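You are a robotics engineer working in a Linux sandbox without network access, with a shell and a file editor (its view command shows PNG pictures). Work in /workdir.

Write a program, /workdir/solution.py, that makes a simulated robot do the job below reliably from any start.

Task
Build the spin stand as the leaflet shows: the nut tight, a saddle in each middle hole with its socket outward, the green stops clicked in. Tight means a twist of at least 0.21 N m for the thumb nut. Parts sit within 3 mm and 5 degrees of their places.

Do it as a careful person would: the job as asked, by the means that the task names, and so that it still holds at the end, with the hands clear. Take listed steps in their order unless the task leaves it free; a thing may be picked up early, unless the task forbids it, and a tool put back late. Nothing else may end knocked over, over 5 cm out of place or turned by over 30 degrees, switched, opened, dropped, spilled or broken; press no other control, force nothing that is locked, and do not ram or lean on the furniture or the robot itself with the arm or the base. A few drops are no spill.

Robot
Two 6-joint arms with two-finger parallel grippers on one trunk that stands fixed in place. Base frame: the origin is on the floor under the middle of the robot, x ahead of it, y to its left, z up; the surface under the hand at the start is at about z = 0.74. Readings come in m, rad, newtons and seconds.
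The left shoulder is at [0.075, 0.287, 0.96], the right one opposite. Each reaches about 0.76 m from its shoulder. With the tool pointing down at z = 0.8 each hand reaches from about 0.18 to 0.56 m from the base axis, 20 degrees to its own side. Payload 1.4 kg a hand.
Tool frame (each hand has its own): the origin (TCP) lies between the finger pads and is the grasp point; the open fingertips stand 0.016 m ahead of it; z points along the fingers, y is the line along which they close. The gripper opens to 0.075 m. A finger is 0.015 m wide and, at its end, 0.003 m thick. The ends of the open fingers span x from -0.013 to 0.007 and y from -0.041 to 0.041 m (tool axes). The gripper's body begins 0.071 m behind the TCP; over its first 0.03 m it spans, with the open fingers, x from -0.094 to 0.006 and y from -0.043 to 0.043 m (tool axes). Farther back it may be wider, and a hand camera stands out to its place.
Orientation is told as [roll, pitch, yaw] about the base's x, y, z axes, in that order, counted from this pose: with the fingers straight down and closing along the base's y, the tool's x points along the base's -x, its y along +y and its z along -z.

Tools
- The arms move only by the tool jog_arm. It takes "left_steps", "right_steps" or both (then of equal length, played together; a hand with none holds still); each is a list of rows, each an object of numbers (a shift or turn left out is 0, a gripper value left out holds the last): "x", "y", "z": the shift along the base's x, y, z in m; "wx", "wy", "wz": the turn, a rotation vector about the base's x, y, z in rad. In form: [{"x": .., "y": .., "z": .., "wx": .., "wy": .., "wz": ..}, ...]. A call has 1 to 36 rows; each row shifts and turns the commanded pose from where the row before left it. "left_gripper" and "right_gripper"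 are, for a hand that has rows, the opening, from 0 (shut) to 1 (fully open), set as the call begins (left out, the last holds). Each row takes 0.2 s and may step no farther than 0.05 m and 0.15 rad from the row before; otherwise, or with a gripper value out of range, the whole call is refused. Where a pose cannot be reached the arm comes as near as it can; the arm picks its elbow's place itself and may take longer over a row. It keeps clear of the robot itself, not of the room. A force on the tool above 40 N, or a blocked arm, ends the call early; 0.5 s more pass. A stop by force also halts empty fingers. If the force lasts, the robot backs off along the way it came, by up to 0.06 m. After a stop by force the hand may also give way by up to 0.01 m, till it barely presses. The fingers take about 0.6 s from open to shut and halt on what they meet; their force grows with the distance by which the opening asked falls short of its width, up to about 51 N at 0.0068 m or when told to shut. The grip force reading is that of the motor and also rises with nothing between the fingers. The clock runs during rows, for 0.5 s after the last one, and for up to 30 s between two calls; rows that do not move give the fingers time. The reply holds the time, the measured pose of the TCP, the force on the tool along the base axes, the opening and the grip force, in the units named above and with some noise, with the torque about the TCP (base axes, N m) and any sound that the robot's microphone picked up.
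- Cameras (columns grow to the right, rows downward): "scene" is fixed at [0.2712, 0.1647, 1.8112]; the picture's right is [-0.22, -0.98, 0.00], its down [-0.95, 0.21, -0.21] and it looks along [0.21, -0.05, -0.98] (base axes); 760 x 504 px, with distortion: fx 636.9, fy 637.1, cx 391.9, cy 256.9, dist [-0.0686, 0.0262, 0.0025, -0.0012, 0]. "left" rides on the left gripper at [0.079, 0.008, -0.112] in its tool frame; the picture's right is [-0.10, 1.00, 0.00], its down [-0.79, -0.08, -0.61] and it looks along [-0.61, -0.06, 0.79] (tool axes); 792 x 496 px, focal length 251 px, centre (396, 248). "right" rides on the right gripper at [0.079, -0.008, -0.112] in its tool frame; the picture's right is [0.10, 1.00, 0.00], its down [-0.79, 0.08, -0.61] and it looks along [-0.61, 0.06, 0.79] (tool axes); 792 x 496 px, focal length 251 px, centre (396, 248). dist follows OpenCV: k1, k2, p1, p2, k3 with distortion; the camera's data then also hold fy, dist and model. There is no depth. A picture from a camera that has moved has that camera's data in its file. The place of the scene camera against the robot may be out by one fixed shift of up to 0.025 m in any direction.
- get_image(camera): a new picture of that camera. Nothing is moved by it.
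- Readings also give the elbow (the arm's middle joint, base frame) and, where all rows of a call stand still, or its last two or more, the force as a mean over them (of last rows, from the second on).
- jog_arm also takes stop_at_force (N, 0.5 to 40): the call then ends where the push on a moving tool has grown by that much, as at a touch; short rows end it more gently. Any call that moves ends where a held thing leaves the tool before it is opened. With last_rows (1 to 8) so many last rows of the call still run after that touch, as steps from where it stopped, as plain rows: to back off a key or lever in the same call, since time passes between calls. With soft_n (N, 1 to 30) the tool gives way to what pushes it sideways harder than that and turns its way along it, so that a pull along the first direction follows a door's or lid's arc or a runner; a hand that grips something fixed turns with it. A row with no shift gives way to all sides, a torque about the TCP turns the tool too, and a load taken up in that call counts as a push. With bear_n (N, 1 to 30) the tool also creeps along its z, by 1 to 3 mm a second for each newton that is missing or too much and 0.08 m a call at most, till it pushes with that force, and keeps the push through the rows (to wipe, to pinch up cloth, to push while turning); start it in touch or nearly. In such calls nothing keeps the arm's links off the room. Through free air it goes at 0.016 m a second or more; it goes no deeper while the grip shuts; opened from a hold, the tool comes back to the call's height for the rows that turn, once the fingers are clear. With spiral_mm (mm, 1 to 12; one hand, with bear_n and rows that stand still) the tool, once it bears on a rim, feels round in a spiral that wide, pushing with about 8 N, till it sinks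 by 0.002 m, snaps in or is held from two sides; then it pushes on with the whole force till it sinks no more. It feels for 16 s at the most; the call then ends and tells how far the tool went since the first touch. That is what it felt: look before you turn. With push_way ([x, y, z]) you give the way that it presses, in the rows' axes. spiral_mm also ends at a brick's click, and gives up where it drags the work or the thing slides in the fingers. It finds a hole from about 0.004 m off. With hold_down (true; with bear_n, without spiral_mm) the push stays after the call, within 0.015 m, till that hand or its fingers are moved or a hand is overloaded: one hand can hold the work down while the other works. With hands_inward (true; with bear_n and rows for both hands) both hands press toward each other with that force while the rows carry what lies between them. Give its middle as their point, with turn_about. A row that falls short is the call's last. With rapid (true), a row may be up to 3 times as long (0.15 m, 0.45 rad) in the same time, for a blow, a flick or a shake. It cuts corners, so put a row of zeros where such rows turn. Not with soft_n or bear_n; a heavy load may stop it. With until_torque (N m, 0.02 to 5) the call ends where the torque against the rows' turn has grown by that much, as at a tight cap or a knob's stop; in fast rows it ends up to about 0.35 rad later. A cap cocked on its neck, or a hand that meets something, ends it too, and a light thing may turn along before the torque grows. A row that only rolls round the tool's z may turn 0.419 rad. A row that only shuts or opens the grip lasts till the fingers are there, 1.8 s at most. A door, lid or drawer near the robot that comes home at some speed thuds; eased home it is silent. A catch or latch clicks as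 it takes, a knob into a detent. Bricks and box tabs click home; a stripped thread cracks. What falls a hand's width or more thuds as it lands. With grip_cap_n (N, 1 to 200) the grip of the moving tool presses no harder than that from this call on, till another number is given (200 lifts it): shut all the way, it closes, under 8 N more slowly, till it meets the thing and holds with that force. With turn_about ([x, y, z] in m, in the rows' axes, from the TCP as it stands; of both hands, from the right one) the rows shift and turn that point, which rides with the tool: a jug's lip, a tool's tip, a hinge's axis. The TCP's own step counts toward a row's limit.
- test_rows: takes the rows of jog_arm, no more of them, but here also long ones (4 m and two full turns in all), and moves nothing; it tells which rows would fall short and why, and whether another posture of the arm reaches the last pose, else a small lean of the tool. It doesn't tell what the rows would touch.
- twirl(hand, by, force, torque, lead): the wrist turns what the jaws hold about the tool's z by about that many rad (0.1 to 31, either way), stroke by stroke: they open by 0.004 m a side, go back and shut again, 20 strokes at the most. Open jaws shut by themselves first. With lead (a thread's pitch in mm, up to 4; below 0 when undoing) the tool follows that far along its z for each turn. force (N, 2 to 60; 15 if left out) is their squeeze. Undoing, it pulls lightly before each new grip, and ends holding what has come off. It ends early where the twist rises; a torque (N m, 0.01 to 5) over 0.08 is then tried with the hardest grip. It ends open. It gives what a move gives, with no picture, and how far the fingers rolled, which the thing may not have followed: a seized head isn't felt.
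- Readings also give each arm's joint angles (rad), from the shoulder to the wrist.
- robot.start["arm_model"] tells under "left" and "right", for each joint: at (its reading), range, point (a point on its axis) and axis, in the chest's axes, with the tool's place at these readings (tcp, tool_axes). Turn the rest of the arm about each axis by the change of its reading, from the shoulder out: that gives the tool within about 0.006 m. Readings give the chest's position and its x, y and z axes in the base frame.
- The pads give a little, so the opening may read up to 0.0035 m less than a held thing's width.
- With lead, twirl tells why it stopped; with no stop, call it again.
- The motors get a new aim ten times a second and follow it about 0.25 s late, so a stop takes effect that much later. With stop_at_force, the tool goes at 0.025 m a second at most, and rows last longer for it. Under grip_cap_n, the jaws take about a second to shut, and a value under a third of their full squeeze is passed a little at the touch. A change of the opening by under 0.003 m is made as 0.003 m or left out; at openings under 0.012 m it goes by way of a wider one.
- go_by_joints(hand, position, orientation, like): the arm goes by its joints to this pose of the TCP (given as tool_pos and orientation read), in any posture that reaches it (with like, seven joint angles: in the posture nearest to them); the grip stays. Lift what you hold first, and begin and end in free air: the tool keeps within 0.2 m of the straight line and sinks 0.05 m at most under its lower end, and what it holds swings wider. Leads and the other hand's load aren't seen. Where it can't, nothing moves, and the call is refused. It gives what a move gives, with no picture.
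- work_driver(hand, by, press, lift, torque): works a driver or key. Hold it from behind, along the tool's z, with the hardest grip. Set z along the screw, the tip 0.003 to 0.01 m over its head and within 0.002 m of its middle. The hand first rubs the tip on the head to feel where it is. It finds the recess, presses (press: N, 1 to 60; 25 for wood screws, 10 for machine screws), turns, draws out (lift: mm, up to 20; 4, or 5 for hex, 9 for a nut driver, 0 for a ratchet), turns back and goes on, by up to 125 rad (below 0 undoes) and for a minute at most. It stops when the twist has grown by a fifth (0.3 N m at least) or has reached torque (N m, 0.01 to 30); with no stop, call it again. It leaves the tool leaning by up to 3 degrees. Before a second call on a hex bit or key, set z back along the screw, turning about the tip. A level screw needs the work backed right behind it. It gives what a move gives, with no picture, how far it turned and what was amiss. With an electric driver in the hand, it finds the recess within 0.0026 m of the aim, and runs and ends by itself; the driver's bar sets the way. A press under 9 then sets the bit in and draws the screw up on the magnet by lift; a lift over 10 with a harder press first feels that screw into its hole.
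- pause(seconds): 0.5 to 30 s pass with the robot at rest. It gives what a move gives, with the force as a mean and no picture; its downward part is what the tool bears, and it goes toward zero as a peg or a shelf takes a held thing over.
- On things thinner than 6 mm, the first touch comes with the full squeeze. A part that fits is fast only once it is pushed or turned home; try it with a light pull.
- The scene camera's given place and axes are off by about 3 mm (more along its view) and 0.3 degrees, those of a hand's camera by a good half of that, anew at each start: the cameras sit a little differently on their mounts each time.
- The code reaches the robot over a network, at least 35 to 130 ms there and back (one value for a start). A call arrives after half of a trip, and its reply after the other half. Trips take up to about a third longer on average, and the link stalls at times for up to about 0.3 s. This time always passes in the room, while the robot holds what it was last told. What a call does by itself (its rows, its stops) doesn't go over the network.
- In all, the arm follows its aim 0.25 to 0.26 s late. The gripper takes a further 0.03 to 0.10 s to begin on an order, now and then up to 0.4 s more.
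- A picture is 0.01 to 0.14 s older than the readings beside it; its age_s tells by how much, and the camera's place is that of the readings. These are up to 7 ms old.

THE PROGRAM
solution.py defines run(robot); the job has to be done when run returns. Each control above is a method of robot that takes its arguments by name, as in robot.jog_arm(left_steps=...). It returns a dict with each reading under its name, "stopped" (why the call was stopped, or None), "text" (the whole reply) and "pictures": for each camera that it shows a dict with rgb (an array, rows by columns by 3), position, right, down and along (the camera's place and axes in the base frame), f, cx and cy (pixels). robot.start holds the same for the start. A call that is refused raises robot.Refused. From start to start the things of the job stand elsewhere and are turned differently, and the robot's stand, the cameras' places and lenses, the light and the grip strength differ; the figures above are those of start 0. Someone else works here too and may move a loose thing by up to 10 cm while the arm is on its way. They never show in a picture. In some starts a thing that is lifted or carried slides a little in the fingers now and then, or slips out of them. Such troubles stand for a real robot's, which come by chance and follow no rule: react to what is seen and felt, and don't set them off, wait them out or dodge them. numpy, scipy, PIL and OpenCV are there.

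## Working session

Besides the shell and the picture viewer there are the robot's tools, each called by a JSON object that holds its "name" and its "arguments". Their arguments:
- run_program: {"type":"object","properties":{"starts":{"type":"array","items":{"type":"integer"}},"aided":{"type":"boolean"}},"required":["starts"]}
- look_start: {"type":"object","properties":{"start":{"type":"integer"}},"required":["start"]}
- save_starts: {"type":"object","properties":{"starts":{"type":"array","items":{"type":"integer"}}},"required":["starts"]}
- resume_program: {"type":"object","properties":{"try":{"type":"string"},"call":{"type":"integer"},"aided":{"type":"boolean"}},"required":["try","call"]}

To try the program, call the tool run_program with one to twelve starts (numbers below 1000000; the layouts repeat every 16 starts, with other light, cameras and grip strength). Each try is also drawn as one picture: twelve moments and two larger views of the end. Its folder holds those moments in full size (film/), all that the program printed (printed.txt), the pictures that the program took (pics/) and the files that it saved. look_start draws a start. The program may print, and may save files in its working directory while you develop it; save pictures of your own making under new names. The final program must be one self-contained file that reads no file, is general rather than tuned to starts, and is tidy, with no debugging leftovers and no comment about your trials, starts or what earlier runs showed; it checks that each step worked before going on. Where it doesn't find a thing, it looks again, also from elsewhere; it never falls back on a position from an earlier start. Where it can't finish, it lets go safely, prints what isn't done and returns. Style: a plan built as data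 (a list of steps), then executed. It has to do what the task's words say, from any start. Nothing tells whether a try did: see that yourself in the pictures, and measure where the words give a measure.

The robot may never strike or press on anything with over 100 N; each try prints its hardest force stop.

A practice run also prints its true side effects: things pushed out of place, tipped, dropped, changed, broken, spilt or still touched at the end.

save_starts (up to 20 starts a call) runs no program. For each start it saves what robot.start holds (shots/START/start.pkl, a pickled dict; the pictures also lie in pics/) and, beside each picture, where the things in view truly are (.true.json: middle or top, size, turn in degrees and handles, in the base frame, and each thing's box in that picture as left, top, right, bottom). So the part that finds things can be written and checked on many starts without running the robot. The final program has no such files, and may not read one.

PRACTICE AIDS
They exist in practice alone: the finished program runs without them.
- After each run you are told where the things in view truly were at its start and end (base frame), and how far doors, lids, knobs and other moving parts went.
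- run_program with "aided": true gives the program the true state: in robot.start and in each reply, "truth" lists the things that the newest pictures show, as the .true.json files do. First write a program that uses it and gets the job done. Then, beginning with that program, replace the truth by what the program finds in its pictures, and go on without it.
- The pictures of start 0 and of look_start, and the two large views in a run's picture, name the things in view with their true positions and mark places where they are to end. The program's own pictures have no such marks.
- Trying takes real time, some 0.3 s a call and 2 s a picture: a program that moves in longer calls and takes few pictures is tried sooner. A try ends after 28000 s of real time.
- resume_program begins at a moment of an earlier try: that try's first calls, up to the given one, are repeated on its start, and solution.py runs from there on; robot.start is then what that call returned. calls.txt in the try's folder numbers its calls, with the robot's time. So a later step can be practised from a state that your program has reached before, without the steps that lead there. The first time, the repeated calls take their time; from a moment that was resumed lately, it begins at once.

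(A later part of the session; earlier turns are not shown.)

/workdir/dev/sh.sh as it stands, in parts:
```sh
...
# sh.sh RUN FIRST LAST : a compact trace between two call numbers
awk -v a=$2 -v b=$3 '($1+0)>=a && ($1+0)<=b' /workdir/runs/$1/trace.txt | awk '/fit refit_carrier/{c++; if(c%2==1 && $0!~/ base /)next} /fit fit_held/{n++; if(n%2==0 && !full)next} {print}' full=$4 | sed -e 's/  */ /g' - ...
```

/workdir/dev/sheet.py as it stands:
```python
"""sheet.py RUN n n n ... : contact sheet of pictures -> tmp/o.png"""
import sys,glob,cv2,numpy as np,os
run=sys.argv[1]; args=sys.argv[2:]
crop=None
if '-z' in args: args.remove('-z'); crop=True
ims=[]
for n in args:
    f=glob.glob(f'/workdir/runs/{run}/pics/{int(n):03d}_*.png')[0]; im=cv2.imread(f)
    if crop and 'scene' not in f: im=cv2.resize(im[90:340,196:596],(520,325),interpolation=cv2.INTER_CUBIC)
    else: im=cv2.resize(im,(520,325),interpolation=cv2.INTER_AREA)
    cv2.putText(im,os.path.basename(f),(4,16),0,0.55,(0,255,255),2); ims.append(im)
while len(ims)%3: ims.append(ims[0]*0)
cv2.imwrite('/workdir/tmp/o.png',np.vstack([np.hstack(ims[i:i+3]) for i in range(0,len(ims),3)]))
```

{"name": "run_program", "arguments": {"starts": [97,98,100,101,102,103,104,109,110,111]}}

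```text
start 97: the program ran to its end; ended at 1352 s after 738 calls; force stops 0; side effects: none; picture: runs/041_start97/film.png
truly, at the start (base frame, m): bearing ring middle [0.483, 0.035, 0.76], turned -90.0 degrees; ball cage middle [0.555, 0.034, 0.761], turned -86.0 degrees; bearing ring middle [0.483, -0.035, 0.76], turned -90.0 degrees; red hub middle [0.321, 0.284, 0.778], turned 135.0 degrees; silver arm middle [0.637, 0.365, 0.757], turned -90.0 degrees; black arm middle [0.628, -0.008, 0.757], turned -90.0 degrees; clamp disc middle [0.553, -0.035, 0.76], turned -90.0 degrees; yellow saddle middle [0.294, 0.036, 0.749], turned 91.0 degrees; yellow saddle middle [0.43, 0.373, 0.749], turned 142.0 degrees; yellow saddle middle [0.549, 0.305, 0.749], turned 47.0 degrees; yellow saddle middle [0.51, 0.496, 0.749], turned -141.0 degrees; thumb nut middle [0.524, -0.188, 0.746], turned -4.0 degrees; green stop peg middle [0.342, 0.155, 0.748], turned -28.0 degrees; green stop peg middle [0.31, -0.103, 0.748], turned -66.0 degrees; green stop peg middle [0.665, -0.006, 0.748], turned -152.0 degrees; green stop peg middle [0.664, -0.203, 0.748], turned 101.0 degrees
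truly, at the end (base frame, m): red hub middle [0.458, 0.16, 0.822], turned -96.0 degrees; silver arm middle [0.457, 0.16, 0.839], turned -4.0 degrees; black arm middle [0.458, 0.159, 0.839], turned 85.0 degrees; clamp disc middle [0.457, 0.16, 0.846], turned -159.0 degrees; yellow saddle middle [0.358, 0.168, 0.844], turned 176.0 degrees; yellow saddle middle [0.466, 0.259, 0.844], turned 86.0 degrees; yellow saddle middle [0.556, 0.153, 0.844], turned -4.0 degrees; yellow saddle middle [0.449, 0.06, 0.844], turned -95.0 degrees; thumb nut middle [0.458, 0.16, 0.854], turned 162.0 degrees; green stop peg middle [0.345, 0.169, 0.861], turned -106.0 degrees; green stop peg middle [0.467, 0.272, 0.861], turned 146.0 degrees; green stop peg middle [0.569, 0.152, 0.861], turned 33.0 degrees; green stop peg middle [0.448, 0.047, 0.861], turned 168.0 degrees
The spin stand is built.

start 98: the program ran to its end; ended at 1714 s after 928 calls; force stops 0; side effects: none; picture: runs/041_start98/film.png
truly, at the start (base frame, m): bearing ring middle [0.483, 0.035, 0.76], turned -90.0 degrees; ball cage middle [0.553, 0.035, 0.761], turned -90.0 degrees; bearing ring middle [0.483, -0.035, 0.76], turned -90.0 degrees; red hub middle [0.304, 0.329, 0.778], turned -20.0 degrees; silver arm middle [0.628, 0.328, 0.757], turned -90.0 degrees; black arm middle [0.645, -0.126, 0.752], turned -95.0 degrees; clamp disc middle [0.553, -0.035, 0.76], turned -90.0 degrees; yellow saddle middle [0.425, 0.324, 0.749], turned -164.0 degrees; yellow saddle middle [0.433, 0.478, 0.749], turned 20.0 degrees; yellow saddle middle [0.552, 0.308, 0.749], turned 168.0 degrees; yellow saddle middle [0.497, 0.4, 0.749], turned 2.0 degrees; thumb nut middle [0.339, -0.022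, 0.746], turned -66.0 degrees; green stop peg middle [0.582, 0.149, 0.748], turned 30.0 degrees; green stop peg middle [0.413, -0.032, 0.748], turned -178.0 degrees; green stop peg middle [0.573, 0.096, 0.748], turned -61.0 degrees; green stop peg middle [0.404, 0.007, 0.748], turned 178.0 degrees
truly, at the end (base frame, m): red hub middle [0.458, 0.16, 0.822], turned -6.0 degrees; silver arm middle [0.458, 0.16, 0.839], turned -96.0 degrees; black arm middle [0.459, 0.159, 0.839], turned 175.0 degrees; clamp disc middle [0.459, 0.159, 0.846], turned 129.0 degrees; yellow saddle middle [0.448, 0.06, 0.844], turned -96.0 degrees; yellow saddle middle [0.558, 0.152, 0.844], turned -4.0 degrees; yellow saddle middle [0.469, 0.259, 0.844], turned 84.0 degrees; yellow saddle middle [0.36, 0.167, 0.844], turned 175.0 degrees; thumb nut middle [0.458, 0.16, 0.854], turned 64.0 degrees; green stop peg middle [0.447, 0.047, 0.861], turned 142.0 degrees; green stop peg middle [0.47, 0.272, 0.861], turned 101.0 degrees; green stop peg middle [0.347, 0.168, 0.861], turned -8.0 degrees; green stop peg middle [0.571, 0.151, 0.861], turned 139.0 degrees
Trouble with the red hub: the red hub is not where it was
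Trouble with the green stops: the green stop can't be set down as it is held
The spin stand is built.

start 100: the program ran to its end; ended at 1425 s after 751 calls; force stops 0; side effects: none; picture: runs/041_start100/film.png
truly, at the start (base frame, m): bearing ring middle [0.483, -0.015, 0.76], turned -90.0 degrees; ball cage middle [0.553, -0.015, 0.761], turned -90.0 degrees; bearing ring middle [0.483, -0.085, 0.76], turned -90.0 degrees; red hub middle [0.479, 0.251, 0.778], turned -94.0 degrees; silver arm middle [0.628, 0.278, 0.757], turned -90.0 degrees; black arm middle [0.628, -0.058, 0.757], turned -90.0 degrees; clamp disc middle [0.553, -0.085, 0.76], turned -90.0 degrees; yellow saddle middle [0.315, 0.223, 0.749], turned -30.0 degrees; yellow saddle middle [0.418, 0.369, 0.749], turned -106.0 degrees; yellow saddle middle [0.541, 0.329, 0.749], turned 167.0 degrees; yellow saddle middle [0.556, 0.416, 0.749], turned -176.0 degrees; thumb nut middle [0.353, -0.075, 0.746], turned 98.0 degrees; green stop peg middle [0.293, 0.11, 0.748], turned -46.0 degrees; green stop peg middle [0.42, -0.044, 0.748], turned 171.0 degrees; green stop peg middle [0.412, -0.222, 0.748], turned -94.0 degrees; green stop peg middle [0.549, -0.258, 0.748], turned 88.0 degrees
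truly, at the end (base frame, m): red hub middle [0.458, 0.11, 0.822], turned 145.0 degrees; silver arm middle [0.457, 0.11, 0.839], turned -33.0 degrees; black arm middle [0.458, 0.11, 0.839], turned -124.0 degrees; clamp disc middle [0.457, 0.11, 0.846], turned -125.0 degrees; yellow saddle middle [0.403, 0.026, 0.844], turned -124.0 degrees; yellow saddle middle [0.513, 0.193, 0.844], turned 57.0 degrees; yellow saddle middle [0.374, 0.165, 0.844], turned 146.0 degrees; yellow saddle middle [0.541, 0.055, 0.844], turned -34.0 degrees; thumb nut middle [0.458, 0.11, 0.854], turned 180.0 degrees; green stop peg middle [0.552, 0.048, 0.861], turned -129.0 degrees; green stop peg middle [0.52, 0.203, 0.861], turned 72.0 degrees; green stop peg middle [0.364, 0.173, 0.861], turned 55.0 degrees; green stop peg middle [0.396, 0.015, 0.861], turned 144.0 degrees
Trouble with the red hub: the left arm fell short: stopped in row 4 (left hand): the held thing left the tool; the commanded pose is now the measured one
The spin stand is built.

start 101: the program ran to its end; ended at 1576 s after 843 calls; force stops 0; side effects: none; picture: runs/041_start101/film.png
truly, at the start (base frame, m): bearing ring middle [0.533, -0.015, 0.76], turned -90.0 degrees; ball cage middle [0.601, -0.013, 0.761], turned -86.0 degrees; bearing ring middle [0.533, -0.085, 0.76], turned -90.0 degrees; red hub middle [0.382, 0.311, 0.778], turned -5.0 degrees; silver arm middle [0.678, 0.278, 0.757], turned -90.0 degrees; black arm middle [0.711, -0.069, 0.745], turned -91.0 degrees; clamp disc middle [0.603, -0.085, 0.76], turned -90.0 degrees; yellow saddle middle [0.481, 0.238, 0.749], turned -9.0 degrees; yellow saddle middle [0.575, 0.374, 0.749], turned 24.0 degrees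; yellow saddle middle [0.593, 0.225, 0.749], turned 153.0 degrees; yellow saddle middle [0.534, 0.467, 0.749], turned -106.0 degrees; thumb nut middle [0.378, -0.019, 0.746], turned 64.0 degrees; green stop peg middle [0.444, -0.04, 0.748], turned 127.0 degrees; green stop peg middle [0.43, -0.244, 0.748], turned 61.0 degrees; green stop peg middle [0.554, -0.215, 0.748], turned 151.0 degrees; green stop peg middle [0.395, -0.077, 0.748], turned -6.0 degrees
truly, at the end (base frame, m): bearing ring middle [0.508, 0.109, 0.772], turned -91.0 degrees; ball cage middle [0.509, 0.109, 0.777], turned -83.0 degrees; bearing ring middle [0.508, 0.11, 0.782], turned 126.0 degrees; red hub middle [0.508, 0.109, 0.822], turned 85.0 degrees; silver arm middle [0.509, 0.11, 0.839], turned 176.0 degrees; black arm middle [0.508, 0.11, 0.839], turned 86.0 degrees; clamp disc middle [0.508, 0.11, 0.846], turned -11.0 degrees; yellow saddle middle [0.502, 0.011, 0.844], turned -94.0 degrees; yellow saddle middle [0.515, 0.209, 0.844], turned 87.0 degrees; yellow saddle middle [0.41, 0.117, 0.844], turned 175.0 degrees; yellow saddle middle [0.608, 0.102, 0.844], turned -5.0 degrees; thumb nut middle [0.508, 0.109, 0.854], turned 111.0 degrees; green stop peg middle [0.397, 0.118, 0.861], turned -99.0 degrees; green stop peg middle [0.621, 0.101, 0.861], turned 38.0 degrees; green stop peg middle [0.515, 0.222, 0.861], turned 111.0 degrees; green stop peg middle [0.501, -0.002, 0.861], turned 6.0 degrees
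Trouble with the silver arm: the left arm fell short: stopped in row 10 (left hand): the held thing left the tool; the commanded pose is now the measured one
Trouble with the green stops: the green stop can't be set down as it is held
The spin stand is built.

start 102: the program ran to its end; ended at 1645 s after 883 calls; force stops 1, the hardest at 48 N; side effects: none; picture: runs/041_start102/film.png
truly, at the start (base frame, m): bearing ring middle [0.483, -0.015, 0.76], turned -90.0 degrees; ball cage middle [0.553, -0.015, 0.761], turned -90.0 degrees; bearing ring middle [0.483, -0.085, 0.76], turned -90.0 degrees; red hub middle [0.33, 0.291, 0.778], turned 169.0 degrees; silver arm middle [0.628, 0.278, 0.757], turned -90.0 degrees; black arm middle [0.628, -0.058, 0.757], turned -90.0 degrees; clamp disc middle [0.553, -0.085, 0.76], turned -90.0 degrees; yellow saddle middle [0.315, 0.119, 0.749], turned 172.0 degrees; yellow saddle middle [0.471, 0.28, 0.749], turned 96.0 degrees; yellow saddle middle [0.494, 0.356, 0.749], turned 178.0 degrees; yellow saddle middle [0.519, 0.439, 0.749], turned 26.0 degrees; thumb nut middle [0.358, -0.032, 0.746], turned 116.0 degrees; green stop peg middle [0.412, -0.043, 0.748], turned 167.0 degrees; green stop peg middle [0.526, -0.221, 0.748], turned -59.0 degrees; green stop peg middle [0.342, -0.228, 0.748], turned -177.0 degrees; green stop peg middle [0.674, -0.003, 0.748], turned 5.0 degrees
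truly, at the end (base frame, m): bearing ring middle [0.458, 0.11, 0.772], turned 121.0 degrees; ball cage middle [0.458, 0.11, 0.777], turned -89.0 degrees; bearing ring middle [0.458, 0.11, 0.782], turned -159.0 degrees; red hub middle [0.458, 0.11, 0.822], turned -86.0 degrees; silver arm middle [0.457, 0.11, 0.839], turned 4.0 degrees; black arm middle [0.458, 0.111, 0.839], turned -84.0 degrees; clamp disc middle [0.458, 0.11, 0.846], turned -60.0 degrees; yellow saddle middle [0.358, 0.103, 0.844], turned -177.0 degrees; yellow saddle middle [0.447, 0.209, 0.844], turned 97.0 degrees; yellow saddle middle [0.557, 0.118, 0.844], turned 4.0 degrees; yellow saddle middle [0.468, 0.012, 0.844], turned -85.0 degrees; thumb nut middle [0.458, 0.11, 0.854], turned 81.0 degrees; green stop peg middle [0.445, 0.222, 0.861], turned 82.0 degrees; green stop peg middle [0.345, 0.102, 0.861], turned -100.0 degrees; green stop peg middle [0.57, 0.119, 0.861], turned -151.0 degrees; green stop peg middle [0.469, -0.001, 0.861], turned -117.0 degrees
Trouble with the silver arm: the left arm fell short: stopped in row 4 (left hand): the held thing left the tool; the commanded pose is now the measured one
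Trouble with the saddles: no saddle in sight
Trouble with the saddles: no saddle in sight
Trouble with the saddles: the right arm fell short: out of reach
Trouble with the saddles: the left arm fell short: stopped in row 9 (left hand): the force on the tool passed its limit at 48 N (the readings are from after the stop) (hand on the robot's body); the commanded pose is now the measured one
The spin stand is built.

start 103: the program ran to its end; ended at 2475 s after 1251 calls; force stops 0; side effects: none; picture: runs/041_start103/film.png
truly, at the start (base frame, m): bearing ring middle [0.483, -0.065, 0.76], turned -90.0 degrees; ball cage middle [0.553, -0.065, 0.761], turned -90.0 degrees; bearing ring middle [0.483, -0.135, 0.76], turned -90.0 degrees; red hub middle [0.371, 0.29, 0.778], turned 175.0 degrees; silver arm middle [0.671, 0.259, 0.745], turned 95.0 degrees; black arm middle [0.628, -0.108, 0.757], turned -90.0 degrees; clamp disc middle [0.553, -0.135, 0.76], turned -90.0 degrees; yellow saddle middle [0.328, -0.046, 0.749], turned 91.0 degrees; yellow saddle middle [0.472, 0.313, 0.749], turned 172.0 degrees; yellow saddle middle [0.513, 0.251, 0.749], turned 163.0 degrees; yellow saddle middle [0.395, 0.433, 0.749], turned 22.0 degrees; thumb nut middle [0.405, -0.06, 0.746], turned 92.0 degrees; green stop peg middle [0.523, -0.256, 0.748], turned 156.0 degrees; green stop peg middle [0.381, -0.256, 0.748], turned -180.0 degrees; green stop peg middle [0.387, -0.145, 0.748], turned 29.0 degrees; green stop peg middle [0.581, 0.052, 0.748], turned -96.0 degrees
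truly, at the end (base frame, m): bearing ring middle [0.458, 0.06, 0.772], turned -10.0 degrees; ball cage middle [0.458, 0.06, 0.777], turned -71.0 degrees; bearing ring middle [0.458, 0.06, 0.782], turned 164.0 degrees; red hub middle [0.458, 0.06, 0.822], turned 59.0 degrees; silver arm middle [0.458, 0.06, 0.839], turned 151.0 degrees; black arm middle [0.458, 0.06, 0.839], turned -120.0 degrees; clamp disc middle [0.458, 0.06, 0.846], turned 81.0 degrees; yellow saddle middle [0.371, 0.109, 0.844], turned 151.0 degrees; yellow saddle middle [0.508, 0.146, 0.844], turned 60.0 degrees; yellow saddle middle [0.545, 0.011, 0.844], turned -30.0 degrees; yellow saddle middle [0.409, -0.027, 0.844], turned -120.0 degrees; thumb nut middle [0.458, 0.06, 0.854], turned 159.0 degrees; green stop peg middle [0.403, -0.038, 0.861], turned -137.0 degrees; green stop peg middle [0.515, 0.157, 0.861], turned 30.0 degrees; green stop peg middle [0.514, -0.078, 0.756], turned 77.0 degrees; green stop peg middle [0.36, 0.115, 0.861], turned 36.0 degrees
Trouble with the silver arm: the silver arm lies out of reach
Trouble with the green stops: the green stop doesn't sit right
Trouble with the green stops: the green stop is not where it was
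Trouble with the green stops: the green stop is not where it was
Trouble with the green stops: the green stop is not where it was
Trouble with the green stops: the green stop is not where it was
Trouble with the green stops: the green stop is not where it was
Trouble with the green stops: no green stop in sight
Trouble with the green stops: no green stop in sight
Trouble with the green stops: no green stop in sight
Trouble with the green stops: no green stop in sight
Trouble with the green stops: no green stop in sight
Trouble with the green stops: no green stop in sight
Trouble with the green stops: no green stop in sight
Trouble with the green stops: no green stop in sight
Trouble with the green stops: no green stop in sight
Trouble with the green stops: no green stop in sight
Not done: the green stops, the last look

start 104: the program ran to its end; ended at 1477 s after 827 calls; force stops 0; side effects: none; picture: runs/041_start104/film.png
truly, at the start (base frame, m): bearing ring middle [0.483, -0.115, 0.76], turned -90.0 degrees; ball cage middle [0.553, -0.115, 0.761], turned -90.0 degrees; bearing ring middle [0.483, -0.185, 0.76], turned -90.0 degrees; red hub middle [0.551, 0.369, 0.778], turned -14.0 degrees; silver arm middle [0.628, 0.178, 0.757], turned -90.0 degrees; black arm middle [0.628, -0.158, 0.757], turned -90.0 degrees; clamp disc middle [0.553, -0.185, 0.76], turned -90.0 degrees; yellow saddle middle [0.333, 0.105, 0.749], turned -65.0 degrees; yellow saddle middle [0.367, 0.317, 0.749], turned 49.0 degrees; yellow saddle middle [0.568, 0.155, 0.749], turned -151.0 degrees; yellow saddle middle [0.474, 0.203, 0.749], turned 1.0 degrees; thumb nut middle [0.313, -0.168, 0.746], turned 19.0 degrees; green stop peg middle [0.691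, -0.16, 0.748], turned -173.0 degrees; green stop peg middle [0.332, -0.277, 0.748], turned -96.0 degrees; green stop peg middle [0.704, -0.243, 0.748], turned -90.0 degrees; green stop peg middle [0.358, -0.386, 0.748], turned -50.0 degrees
truly, at the end (base frame, m): bearing ring middle [0.458, 0.009, 0.772], turned 70.0 degrees; ball cage middle [0.459, 0.009, 0.777], turned -71.0 degrees; bearing ring middle [0.458, 0.009, 0.782], turned -142.0 degrees; red hub middle [0.458, 0.009, 0.822], turned 168.0 degrees; silver arm middle [0.457, 0.01, 0.839], turned 170.0 degrees; black arm middle [0.458, 0.009, 0.839], turned 79.0 degrees; clamp disc middle [0.458, 0.01, 0.846], turned 4.0 degrees; yellow saddle middle [0.359, 0.027, 0.844], turned 169.0 degrees; yellow saddle middle [0.556, -0.009, 0.844], turned -11.0 degrees; yellow saddle middle [0.439, -0.088, 0.844], turned -101.0 degrees; yellow saddle middle [0.476, 0.107, 0.844], turned 78.0 degrees; thumb nut middle [0.458, 0.009, 0.854], turned -46.0 degrees; green stop peg middle [0.479, 0.12, 0.861], turned 87.0 degrees; green stop peg middle [0.347, 0.029, 0.861], turned 122.0 degrees; green stop peg middle [0.569, -0.011, 0.861], turned -41.0 degrees; green stop peg middle [0.437, -0.101, 0.861], turned 172.0 degrees
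Trouble with the green stops: the green stop can't be set down as it is held
Trouble with the green stops: the green stop is not where it was
The spin stand is built.

start 109: the program ran to its end; ended at 897 s after 384 calls; force stops 0; side effects: none; picture: runs/041_start109/film.png
truly, at the start (base frame, m): bearing ring middle [0.483, 0.035, 0.76], turned -90.0 degrees; ball cage middle [0.553, 0.035, 0.761], turned -90.0 degrees; bearing ring middle [0.483, -0.035, 0.76], turned -90.0 degrees; red hub middle [0.313, 0.225, 0.778], turned 133.0 degrees; silver arm middle [0.68, 0.268, 0.745], turned -88.0 degrees; black arm middle [0.628, -0.008, 0.757], turned -90.0 degrees; clamp disc middle [0.553, -0.035, 0.76], turned -90.0 degrees; yellow saddle middle [0.41, 0.356, 0.749], turned -75.0 degrees; yellow saddle middle [0.35, 0.436, 0.749], turned 106.0 degrees; yellow saddle middle [0.579, 0.236, 0.749], turned 176.0 degrees; yellow saddle middle [0.525, 0.523, 0.749], turned -3.0 degrees; thumb nut middle [0.295, 0.071, 0.746], turned 97.0 degrees; green stop peg middle [0.344, 0.045, 0.748], turned -43.0 degrees; green stop peg middle [0.564, 0.087, 0.748], turned -179.0 degrees; green stop peg middle [0.687, 0.007, 0.748], turned 113.0 degrees; green stop peg middle [0.408, -0.175, 0.748], turned 134.0 degrees
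truly, at the end (base frame, m): bearing ring middle [0.418, 0.026, 0.757], turned -116.0 degrees; ball cage middle [0.553, 0.035, 0.761], turned -90.0 degrees; bearing ring middle [0.459, 0.16, 0.821], turned -60.0 degrees; red hub middle [0.313, 0.225, 0.778], turned 133.0 degrees; silver arm middle [0.68, 0.268, 0.745], turned -88.0 degrees; black arm middle [0.628, -0.008, 0.757], turned -90.0 degrees; clamp disc middle [0.553, -0.035, 0.76], turned -90.0 degrees; yellow saddle middle [0.41, 0.356, 0.749], turned -75.0 degrees; yellow saddle middle [0.35, 0.436, 0.749], turned 106.0 degrees; yellow saddle middle [0.502, 0.414, 0.749], turned -80.0 degrees; yellow saddle middle [0.525, 0.523, 0.749], turned -3.0 degrees; thumb nut middle [0.295, 0.071, 0.746], turned 97.0 degrees; green stop peg middle [0.344, 0.045, 0.748], turned -43.0 degrees; green stop peg middle [0.326, -0.073, 0.748], turned -50.0 degrees; green stop peg middle [0.687, 0.007, 0.748], turned 113.0 degrees; green stop peg middle [0.408, -0.175, 0.748], turned 134.0 degrees
Trouble with the lower bearing ring: the bearing ring doesn't sit right
Trouble with the lower bearing ring: the bearing ring doesn't sit right
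Trouble with the lower bearing ring: no bearing ring in sight
Trouble with the lower bearing ring: no bearing ring in sight
Trouble with the lower bearing ring: no bearing ring in sight
Trouble with the lower bearing ring: no bearing ring in sight
Trouble with the lower bearing ring: no bearing ring in sight
Trouble with the lower bearing ring: the bearing ring is not where it was
Trouble with the lower bearing ring: no bearing ring in sight
Trouble with the lower bearing ring: no bearing ring in sight
Not done: the lower bearing ring, the ball cage, the upper bearing ring, the red hub, the silver arm, the black arm, the clamp disc, the thumb nut, tightening the thumb nut, the saddles, the green stops, the last look

start 110: the program ran to its end; ended at 1636 s after 884 calls; force stops 0; side effects: none; picture: runs/041_start110/film.png
truly, at the start (base frame, m): bearing ring middle [0.483, -0.065, 0.76], turned -90.0 degrees; ball cage middle [0.55, -0.064, 0.761], turned -92.0 degrees; bearing ring middle [0.483, -0.135, 0.76], turned -90.0 degrees; red hub middle [0.548, 0.21, 0.778], turned -145.0 degrees; silver arm middle [0.537, 0.44, 0.745], turned 5.0 degrees; black arm middle [0.615, -0.148, 0.757], turned -86.0 degrees; clamp disc middle [0.553, -0.135, 0.76], turned -90.0 degrees; yellow saddle middle [0.307, 0.22, 0.749], turned 117.0 degrees; yellow saddle middle [0.339, 0.355, 0.749], turned 167.0 degrees; yellow saddle middle [0.58, 0.065, 0.749], turned -22.0 degrees; yellow saddle middle [0.479, 0.341, 0.749], turned -128.0 degrees; thumb nut middle [0.303, -0.109, 0.746], turned 70.0 degrees; green stop peg middle [0.468, -0.303, 0.748], turned -136.0 degrees; green stop peg middle [0.532, -0.241, 0.748], turned -93.0 degrees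; green stop peg middle [0.665, -0.225, 0.748], turned 127.0 degrees; green stop peg middle [0.352, -0.278, 0.748], turned -144.0 degrees
truly, at the end (base frame, m): red hub middle [0.458, 0.06, 0.822], turned -54.0 degrees; silver arm middle [0.458, 0.06, 0.839], turned 128.0 degrees; black arm middle [0.459, 0.06, 0.839], turned -142.0 degrees; clamp disc middle [0.458, 0.06, 0.846], turned 51.0 degrees; yellow saddle middle [0.397, 0.139, 0.844], turned 127.0 degrees; yellow saddle middle [0.381, -0.001, 0.844], turned -142.0 degrees; yellow saddle middle [0.537, 0.122, 0.844], turned 38.0 degrees; yellow saddle middle [0.519, -0.018, 0.844], turned -53.0 degrees; thumb nut middle [0.458, 0.06, 0.854], turned -144.0 degrees; green stop peg middle [0.389, 0.149, 0.861], turned 32.0 degrees; green stop peg middle [0.37, -0.009, 0.861], turned -87.0 degrees; green stop peg middle [0.527, -0.029, 0.861], turned -81.0 degrees; green stop peg middle [0.547, 0.13, 0.861], turned 44.0 degrees
Trouble with the ball cage: the ball cage doesn't go into its place
The spin stand is built.

start 111: the program ran to its end; ended at 1289 s after 692 calls; force stops 0; side effects: none; picture: runs/041_start111/film.png
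truly, at the start (base frame, m): bearing ring middle [0.483, -0.065, 0.76], turned -90.0 degrees; ball cage middle [0.553, -0.065, 0.761], turned -90.0 degrees; bearing ring middle [0.483, -0.135, 0.76], turned -90.0 degrees; red hub middle [0.453, 0.43, 0.778], turned -19.0 degrees; silver arm middle [0.628, 0.228, 0.757], turned -90.0 degrees; black arm middle [0.628, -0.108, 0.757], turned -90.0 degrees; clamp disc middle [0.553, -0.135, 0.76], turned -90.0 degrees; yellow saddle middle [0.34, 0.211, 0.749], turned -71.0 degrees; yellow saddle middle [0.338, 0.326, 0.749], turned -32.0 degrees; yellow saddle middle [0.53, 0.196, 0.749], turned 22.0 degrees; yellow saddle middle [0.539, 0.295, 0.749], turned 64.0 degrees; thumb nut middle [0.299, 0.035, 0.746], turned -72.0 degrees; green stop peg middle [0.299, -0.178, 0.748], turned -132.0 degrees; green stop peg middle [0.478, -0.254, 0.748], turned -44.0 degrees; green stop peg middle [0.689, -0.146, 0.748], turned 43.0 degrees; green stop peg middle [0.432, -0.086, 0.748], turned -103.0 degrees
truly, at the end (base frame, m): bearing ring middle [0.458, 0.059, 0.772], turned -102.0 degrees; ball cage middle [0.458, 0.06, 0.777], turned -75.0 degrees; bearing ring middle [0.459, 0.06, 0.782], turned -43.0 degrees; red hub middle [0.458, 0.06, 0.822], turned -76.0 degrees; silver arm middle [0.459, 0.059, 0.839], turned -75.0 degrees; black arm middle [0.459, 0.059, 0.839], turned 14.0 degrees; clamp disc middle [0.459, 0.059, 0.846], turned 92.0 degrees; yellow saddle middle [0.361, 0.035, 0.844], turned -167.0 degrees; yellow saddle middle [0.434, 0.155, 0.844], turned 104.0 degrees; yellow saddle middle [0.555, 0.084, 0.844], turned 14.0 degrees; yellow saddle middle [0.484, -0.038, 0.844], turned -75.0 degrees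; thumb nut middle [0.458, 0.06, 0.854], turned 77.0 degrees; green stop peg middle [0.568, 0.087, 0.861], turned 17.0 degrees; green stop peg middle [0.349, 0.032, 0.861], turned -173.0 degrees; green stop peg middle [0.487, -0.051, 0.861], turned -87.0 degrees; green stop peg middle [0.43, 0.168, 0.861], turned -161.0 degrees
The spin stand is built.
```

```bash
cd /workdir; for s in 109 103 102; do echo $s; ls runs/041_start$s/pics | grep scene.png | sort -n | sed 's/_scene.png//' | tr '\n' ' '; echo; done; ls runs/041_start109/pics | grep png | sort -n | sed 's/.png//; s/_left/l/; s/_right/r/; s/_scene/S/' | head -130 | tr '\n' ' '
```

```text
109
000 004 160 214 240 264 292 316 339 372 395 
103
000 003 205 688 792 907 948 987 1020 1100 1123 1148 1171 1194 1217 1240 1265 1288 
102
000 003 242 590 613 658 687 917 
000l 000r 000S 004S 006l 009l 011l 013l 016l 020r 022r 025r 027r 030r 034l 036l 039l 041l 045l 047l 050l 052l 055l 062l 065l 067l 070l 073l 075l 078l 080l 087l 090l 092l 094l 098l 103l 105l 107l 110l 114l 118l 122l 124l 126l 128l 133l 137l 141l 144l 146l 148l 152l 156l 160S 162l 164l 166l 168l 170l 174r 176r 178r 180r 182r 187l 189l 191l 194l 197l 199l 202l 204l 207l 210l 214S 216l 218l 220l 222l 224l 226l 230r 232r 234r 236r 238r 240S 242l 244l 246l 248l 250l 253r 255r 258r 260r 262r 264S 266l 268l 270l 272l 274l 276l 278l 281r 283r 285r 288r 290r 292S 294l 296l 298l 300l 302l 305r 307r 309r 311r 313r 316S 318l 320l 322l 324l 326l 329r 331r 
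```

{"name": "save_starts", "arguments": {"starts": [109,103,102,110,98,104,101]}}

```text
shots/109: start.pkl, pics/000_scene.true.json, pics/000_right.true.json, pics/000_left.true.json
shots/103: start.pkl, pics/000_scene.true.json, pics/000_right.true.json, pics/000_left.true.json
shots/102: start.pkl, pics/000_scene.true.json, pics/000_right.true.json, pics/000_left.true.json
shots/110: start.pkl, pics/000_scene.true.json, pics/000_right.true.json, pics/000_left.true.json
shots/98: start.pkl, pics/000_scene.true.json, pics/000_right.true.json, pics/000_left.true.json
shots/104: start.pkl, pics/000_scene.true.json, pics/000_right.true.json, pics/000_left.true.json
shots/101: start.pkl, pics/000_scene.true.json, pics/000_right.true.json, pics/000_left.true.json
```

View /workdir/runs/041_start109/film.png

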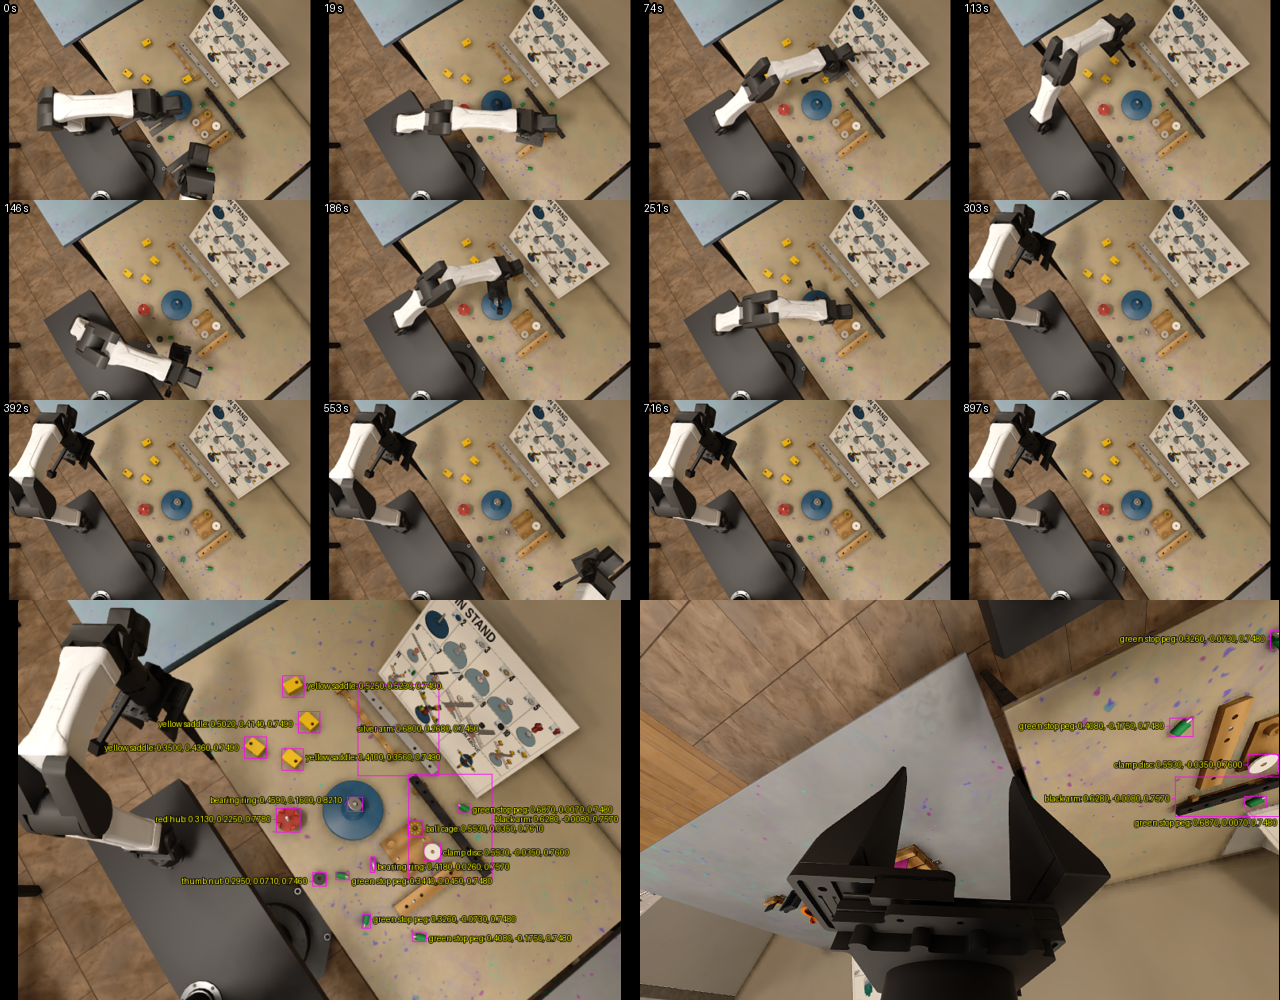

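```bash
cd /workdir && python3 dev/sheet.py 041_start109 133 137 141 148 152 156 194 197 199 204 207 210 -z; cd dev; (timeout 200 python3 replay.py 041_start103 700 > ../tmp/rp103.txt 2>&1 &); timeout 150 python3 replay.py 041_start109 200; cd ..; awk '$1>=108' runs/041_start109r/trace.txt | sed 's/  */ /g; s/ vs model.*//' | grep -vE "sink_to|search|=== step" | cut -c1-130 | head -90
```

```text
Trouble with the lower bearing ring: the bearing ring doesn't sit right
DIVERGED at 102 /workdir/runs/041_start109/pics/124_left.png scene
Trouble with the lower bearing ring: the bearing ring can't be set down as it is held
DIVERGED at 184 /workdir/runs/041_start109/pics/214_scene.png left
Trouble with freeing the hands: diverged
 134 tour left [-50.0 50.0 0.0]
 134 go left [320.0 150.0 170.0] y-17 l0 r0 0.075
 135 travel.follow l rows2 trail[-149.3 -16.2 45.5] F[0 0 0] Tz0.00 open50.0
 136 (extra jog)
 135 travel.follow l rows12 trail[-4.8 0.8 0.7] F[0 0 0] Tz0.00 open75.0
 136 look left hits 71/80 sd0.44 tool [315.2 150.6 171.1] y-20 l-1 r-0
 136 go left [320.0 410.0 170.0] y17 l-0 r9 0.035
 137 travel.follow l rows8 trail[ 1.2 -5.4 -0.0] F[0 0 0] Tz0.00 open35.0
 138 look left hits 27/38 sd0.63 tool [321.7 403.9 168.3] y19 l0 r8
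 138 go left [500.0 430.0 160.0] y6 l23 r-11 0.075
 139 travel.follow l rows7 trail[-3.5 3.8 -0.6] F[0 0 0] Tz0.00 open75.0
 140 look left hits 26/30 sd0.64 tool [495.6 433.3 157.6] y6 l23 r-10
 140 go left [510.0 210.0 160.0] y11 l26 r6 0.035
 141 travel.follow l rows7 trail[ 2.8 -0.7 1.4] F[0 0 0] Tz0.00 open35.0
 142 look left hits 36/44 sd0.56 tool [513.1 206.9 161.4] y9 l26 r5
 142 go left [420.0 60.0 170.0] y-52 l20 r0 0.075
 143 travel.follow l rows10 trail[ 4.7 3.6 -1.9] F[0 0 0] Tz0.00 open75.0
 144 look left hits 46/54 sd0.58 tool [426.3 66.3 168.2] y-49 l20 r1
 145 travel.follow l rows15 trail[0.0 0.0 0.0] F[0 0 0] Tz0.00 open75.0
 145 -> .
 145 tour right [-50.0 50.0 0.0]
 145 go right [ 320.0 -150.0 170.0] y17 l0 r0 0.075
 146 travel.follow r rows12 trail[-4.2 2.0 0.9] F[0 0 0] Tz0.00 open75.0
 147 look right hits 84/90 sd0.39 tool [ 314.9 -148.6 171.7] y18 l-0 r0
 147 go right [ 320.0 -410.0 170.0] y-17 l-0 r-9 0.035
 148 travel.follow r rows9 trail[ 2.2 2.0 -0.9] F[0 0 0] Tz0.00 open35.0
 149 look right hits 50/56 sd0.71 tool [ 322.6 -407.5 169.2] y-19 l0 r-8
 149 go right [ 500.0 -430.0 160.0] y-6 l23 r11 0.075
 150 travel.follow r rows7 trail[-3.7 -1.8 0.1] F[0 0 0] Tz0.00 open75.0
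 151 look right hits 30/36 sd0.73 tool [ 496.3 -432.9 159.4] y-6 l23 r10
 151 go right [ 510.0 -210.0 160.0] y-11 l26 r-6 0.035
 152 travel.follow r rows8 trail[ 2.7 0.0 -3.9] F[0 0 0] Tz0.00 open35.0
 153 look right hits 28/30 sd0.58 tool [ 512.2 -208.6 154.2] y-9 l25 r-5
 153 go right [420.0 -60.0 170.0] y52 l20 r0 0.075
 154 travel.follow r rows10 trail[ 5.3 -0.7 4.0] F[0 0 0] Tz0.00 open75.0
 155 look right hits 36/42 sd0.52 tool [427.5 -63.3 173.9] y49 l21 r-1
 156 travel.follow r rows16 trail[0.0 0.0 0.0] F[0 0 0] Tz0.00 open75.0
 156 -> .
 156 review_stand .
 156 === state survey1 at call 156 cpu 75
 156 make_room
 156 mount bearing ring
 156 fetch bearing ring
 156 take [left bearing ring@[488 -33 18] [486.1 -30.7 31.8] y-40 l24 r-0 open50 turn0 c1.3]
 156 reach [left bearing ring@[488 -33 18] [486.1 -30.7 31.8] y-40 l24 r-0 open50 turn0 c1.3]
 156 go left [486.2 -30.7 111.8] y-40 l24 r-0 0.05
 157 travel.follow l rows18 trail[-4.4 0.6 1.1] F[0 0 0] Tz0.00 open50.0
 157 align left . [1.0 0.0 9.5] 2
 158 look left hits 49/52 sd0.42 tool [480.2 -30.3 112.1] y-42 l23 r0
 158 fit fit_lying bearing ring q0.56 n106 d[ 0.1 0.6 -0.0]mm [ 0.0 0.0 -0.0]deg
 160 look left hits 32/36 sd0.37 tool [491.0 -26.1 45.4] y-38 l25 r1
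 160 fit fit_lying bearing ring q0.43 n119 d[-0.1 0.1 -0.0]mm [ 0.0 0.0 -0.0]deg
 162 look left hits 32/35 sd0.35 tool [486.4 -29.5 38.9] y-40 l24 r-0
 162 fit fit_lying bearing ring q0.35 n119 d[-0.0 -0.0 0.0]mm [0.0 0.0 0.0]deg
 162 fit fit_lying bearing ring q0.29 n111 d[ 2.4 -2.6 -0.0]mm [ 0.0 0.0 -0.0]deg
 162 -> [485.7 -30.2 40.6] y-40 l24 r-0
 163 glide_to.follow l rows4 trail[ 0.6 0.1 -0.5] F[0 0 0] Tz0.00 open50.0
 164 take.set_opening l rows1 trail[ 1.2 -1.6 -0.4] F[0 0 0] Tz0.00 open35.0
 164 find_grip left [ 2.8 0.0 -726.4] y-37 l-19 r-15
 165 look left hits 29/33 sd0.34 tool [487.1 -31.3 30.9] y-40 l24 r-0
 165 fit fit_held bearing ring q0.29 n112 d[ 1.2 -1.7 0.1]mm [ 0.0 0.0 -0.0]deg
 165 -> [ 3.9 0.0 -727.9] y-37 l-20 r-15
 166 glide_to.follow l rows4 trail[ 1.2 -1.6 -0.4] F[0 0 0] Tz0.00 open35.0
 166 -> left
 166 set_down left bearing ring base@[464 164 0] [ 0.0 0.0 -710.0] y50 l180 r0 0.005 0
 166 go left [462.9 164.2 113.5] y10 l24 r-0 0.035
 167 travel.follow l rows16 trail[-2.5 -2.9 -2.9] F[0 0 0] Tz0.00 open35.0
 167 align left . [ 3.9 0.0 12.1] 3
 168 look left hits 29/39 sd0.46 tool [458.8 159.5 111.4] y8 l23 r-1
 168 fit fit_held bearing ring q0.68 n115 d[0.4 0.1 0.3]mm [-0.2 -0.0 0.0]deg
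 168 fit fit_held bearing ring q0.65 n113 d[ 1.3 0.1 -0.3]mm [-0.3 -0.3 -0.1]deg
 168 fit refit_carrier base q0.57 n462 d[ 0.1 -0.0 0.2]mm [-0.0 0.0 -0.0]deg
 170 look left hits 25/34 sd0.44 tool [466.0 167.9 105.0] y12 l25 r0
 170 fit fit_held bearing ring q0.77 n115 d[0.5 0.1 0.3]mm [-0.3 0.0 0.0]deg
 170 fit fit_held bearing ring q0.78 n110 d[ 2.1 0.4 -0.7]mm [-0.2 -0.7 -0.2]deg
 170 fit refit_carrier base q0.59 n453 d[-0.1 -0.2 0.3]mm [-0.0 0.1 0.0]deg
 172 look left hits 27/36 sd0.40 tool [462.1 164.0 101.4] y10 l24 r0
 172 fit fit_held bearing ring q0.74 n115 d[0.4 0.1 0.3]mm [-0.3 -0.0 0.0]deg
 172 fit fit_held bearing ring q0.74 n112 d[ 1.1 0.1 -0.2]mm [-0.3 -0.3 -0.1]deg
 172 fit refit_carrier base q0.59 n447 d[ 0.0 -0.0 0.3]mm [-0.0 0.0 0.0]deg
 174 look left hits 26/36 sd0.42 tool [463.6 163.8 101.3] y10 l24 r0
 174 fit fit_held bearing ring q0.71 n115 d[0.4 0.1 0.3]mm [-0.2 -0.0 0.0]deg
 174 fit fit_held bearing ring q0.69 n113 d[ 1.2 0.2 -0.2]mm [-0.2 -0.3 -0.1]deg
 174 fit refit_carrier base q0.60 n446 d[ 0.0 -0.0 0.2]mm [-0.0 0.0 -0.0]deg
 174 -> [462.5 163.7 101.4] y10 l24 r0
 174 slip_on left [462.5 163.7 101.4] y10 l24 r0 bearing ring base@[464 164 0] [ 0.0 0.0 -710.0] y50 l180 r0 0.005
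 175 glide_to.follow l rows7 trail[ 0.6 -0.0 -0.1] F[0 0 0] Tz0.00 open35.0
 176 glide_to.follow l rows4 trail[-0.6 0.0 3.2] F[0 0 0] Tz0.00 open35.0
 177 (extra jog)
 176 glide_to.follow l rows5 trail[-0.6 0.0 16.2] F[0 0 0] Tz0.00 open35.0
```

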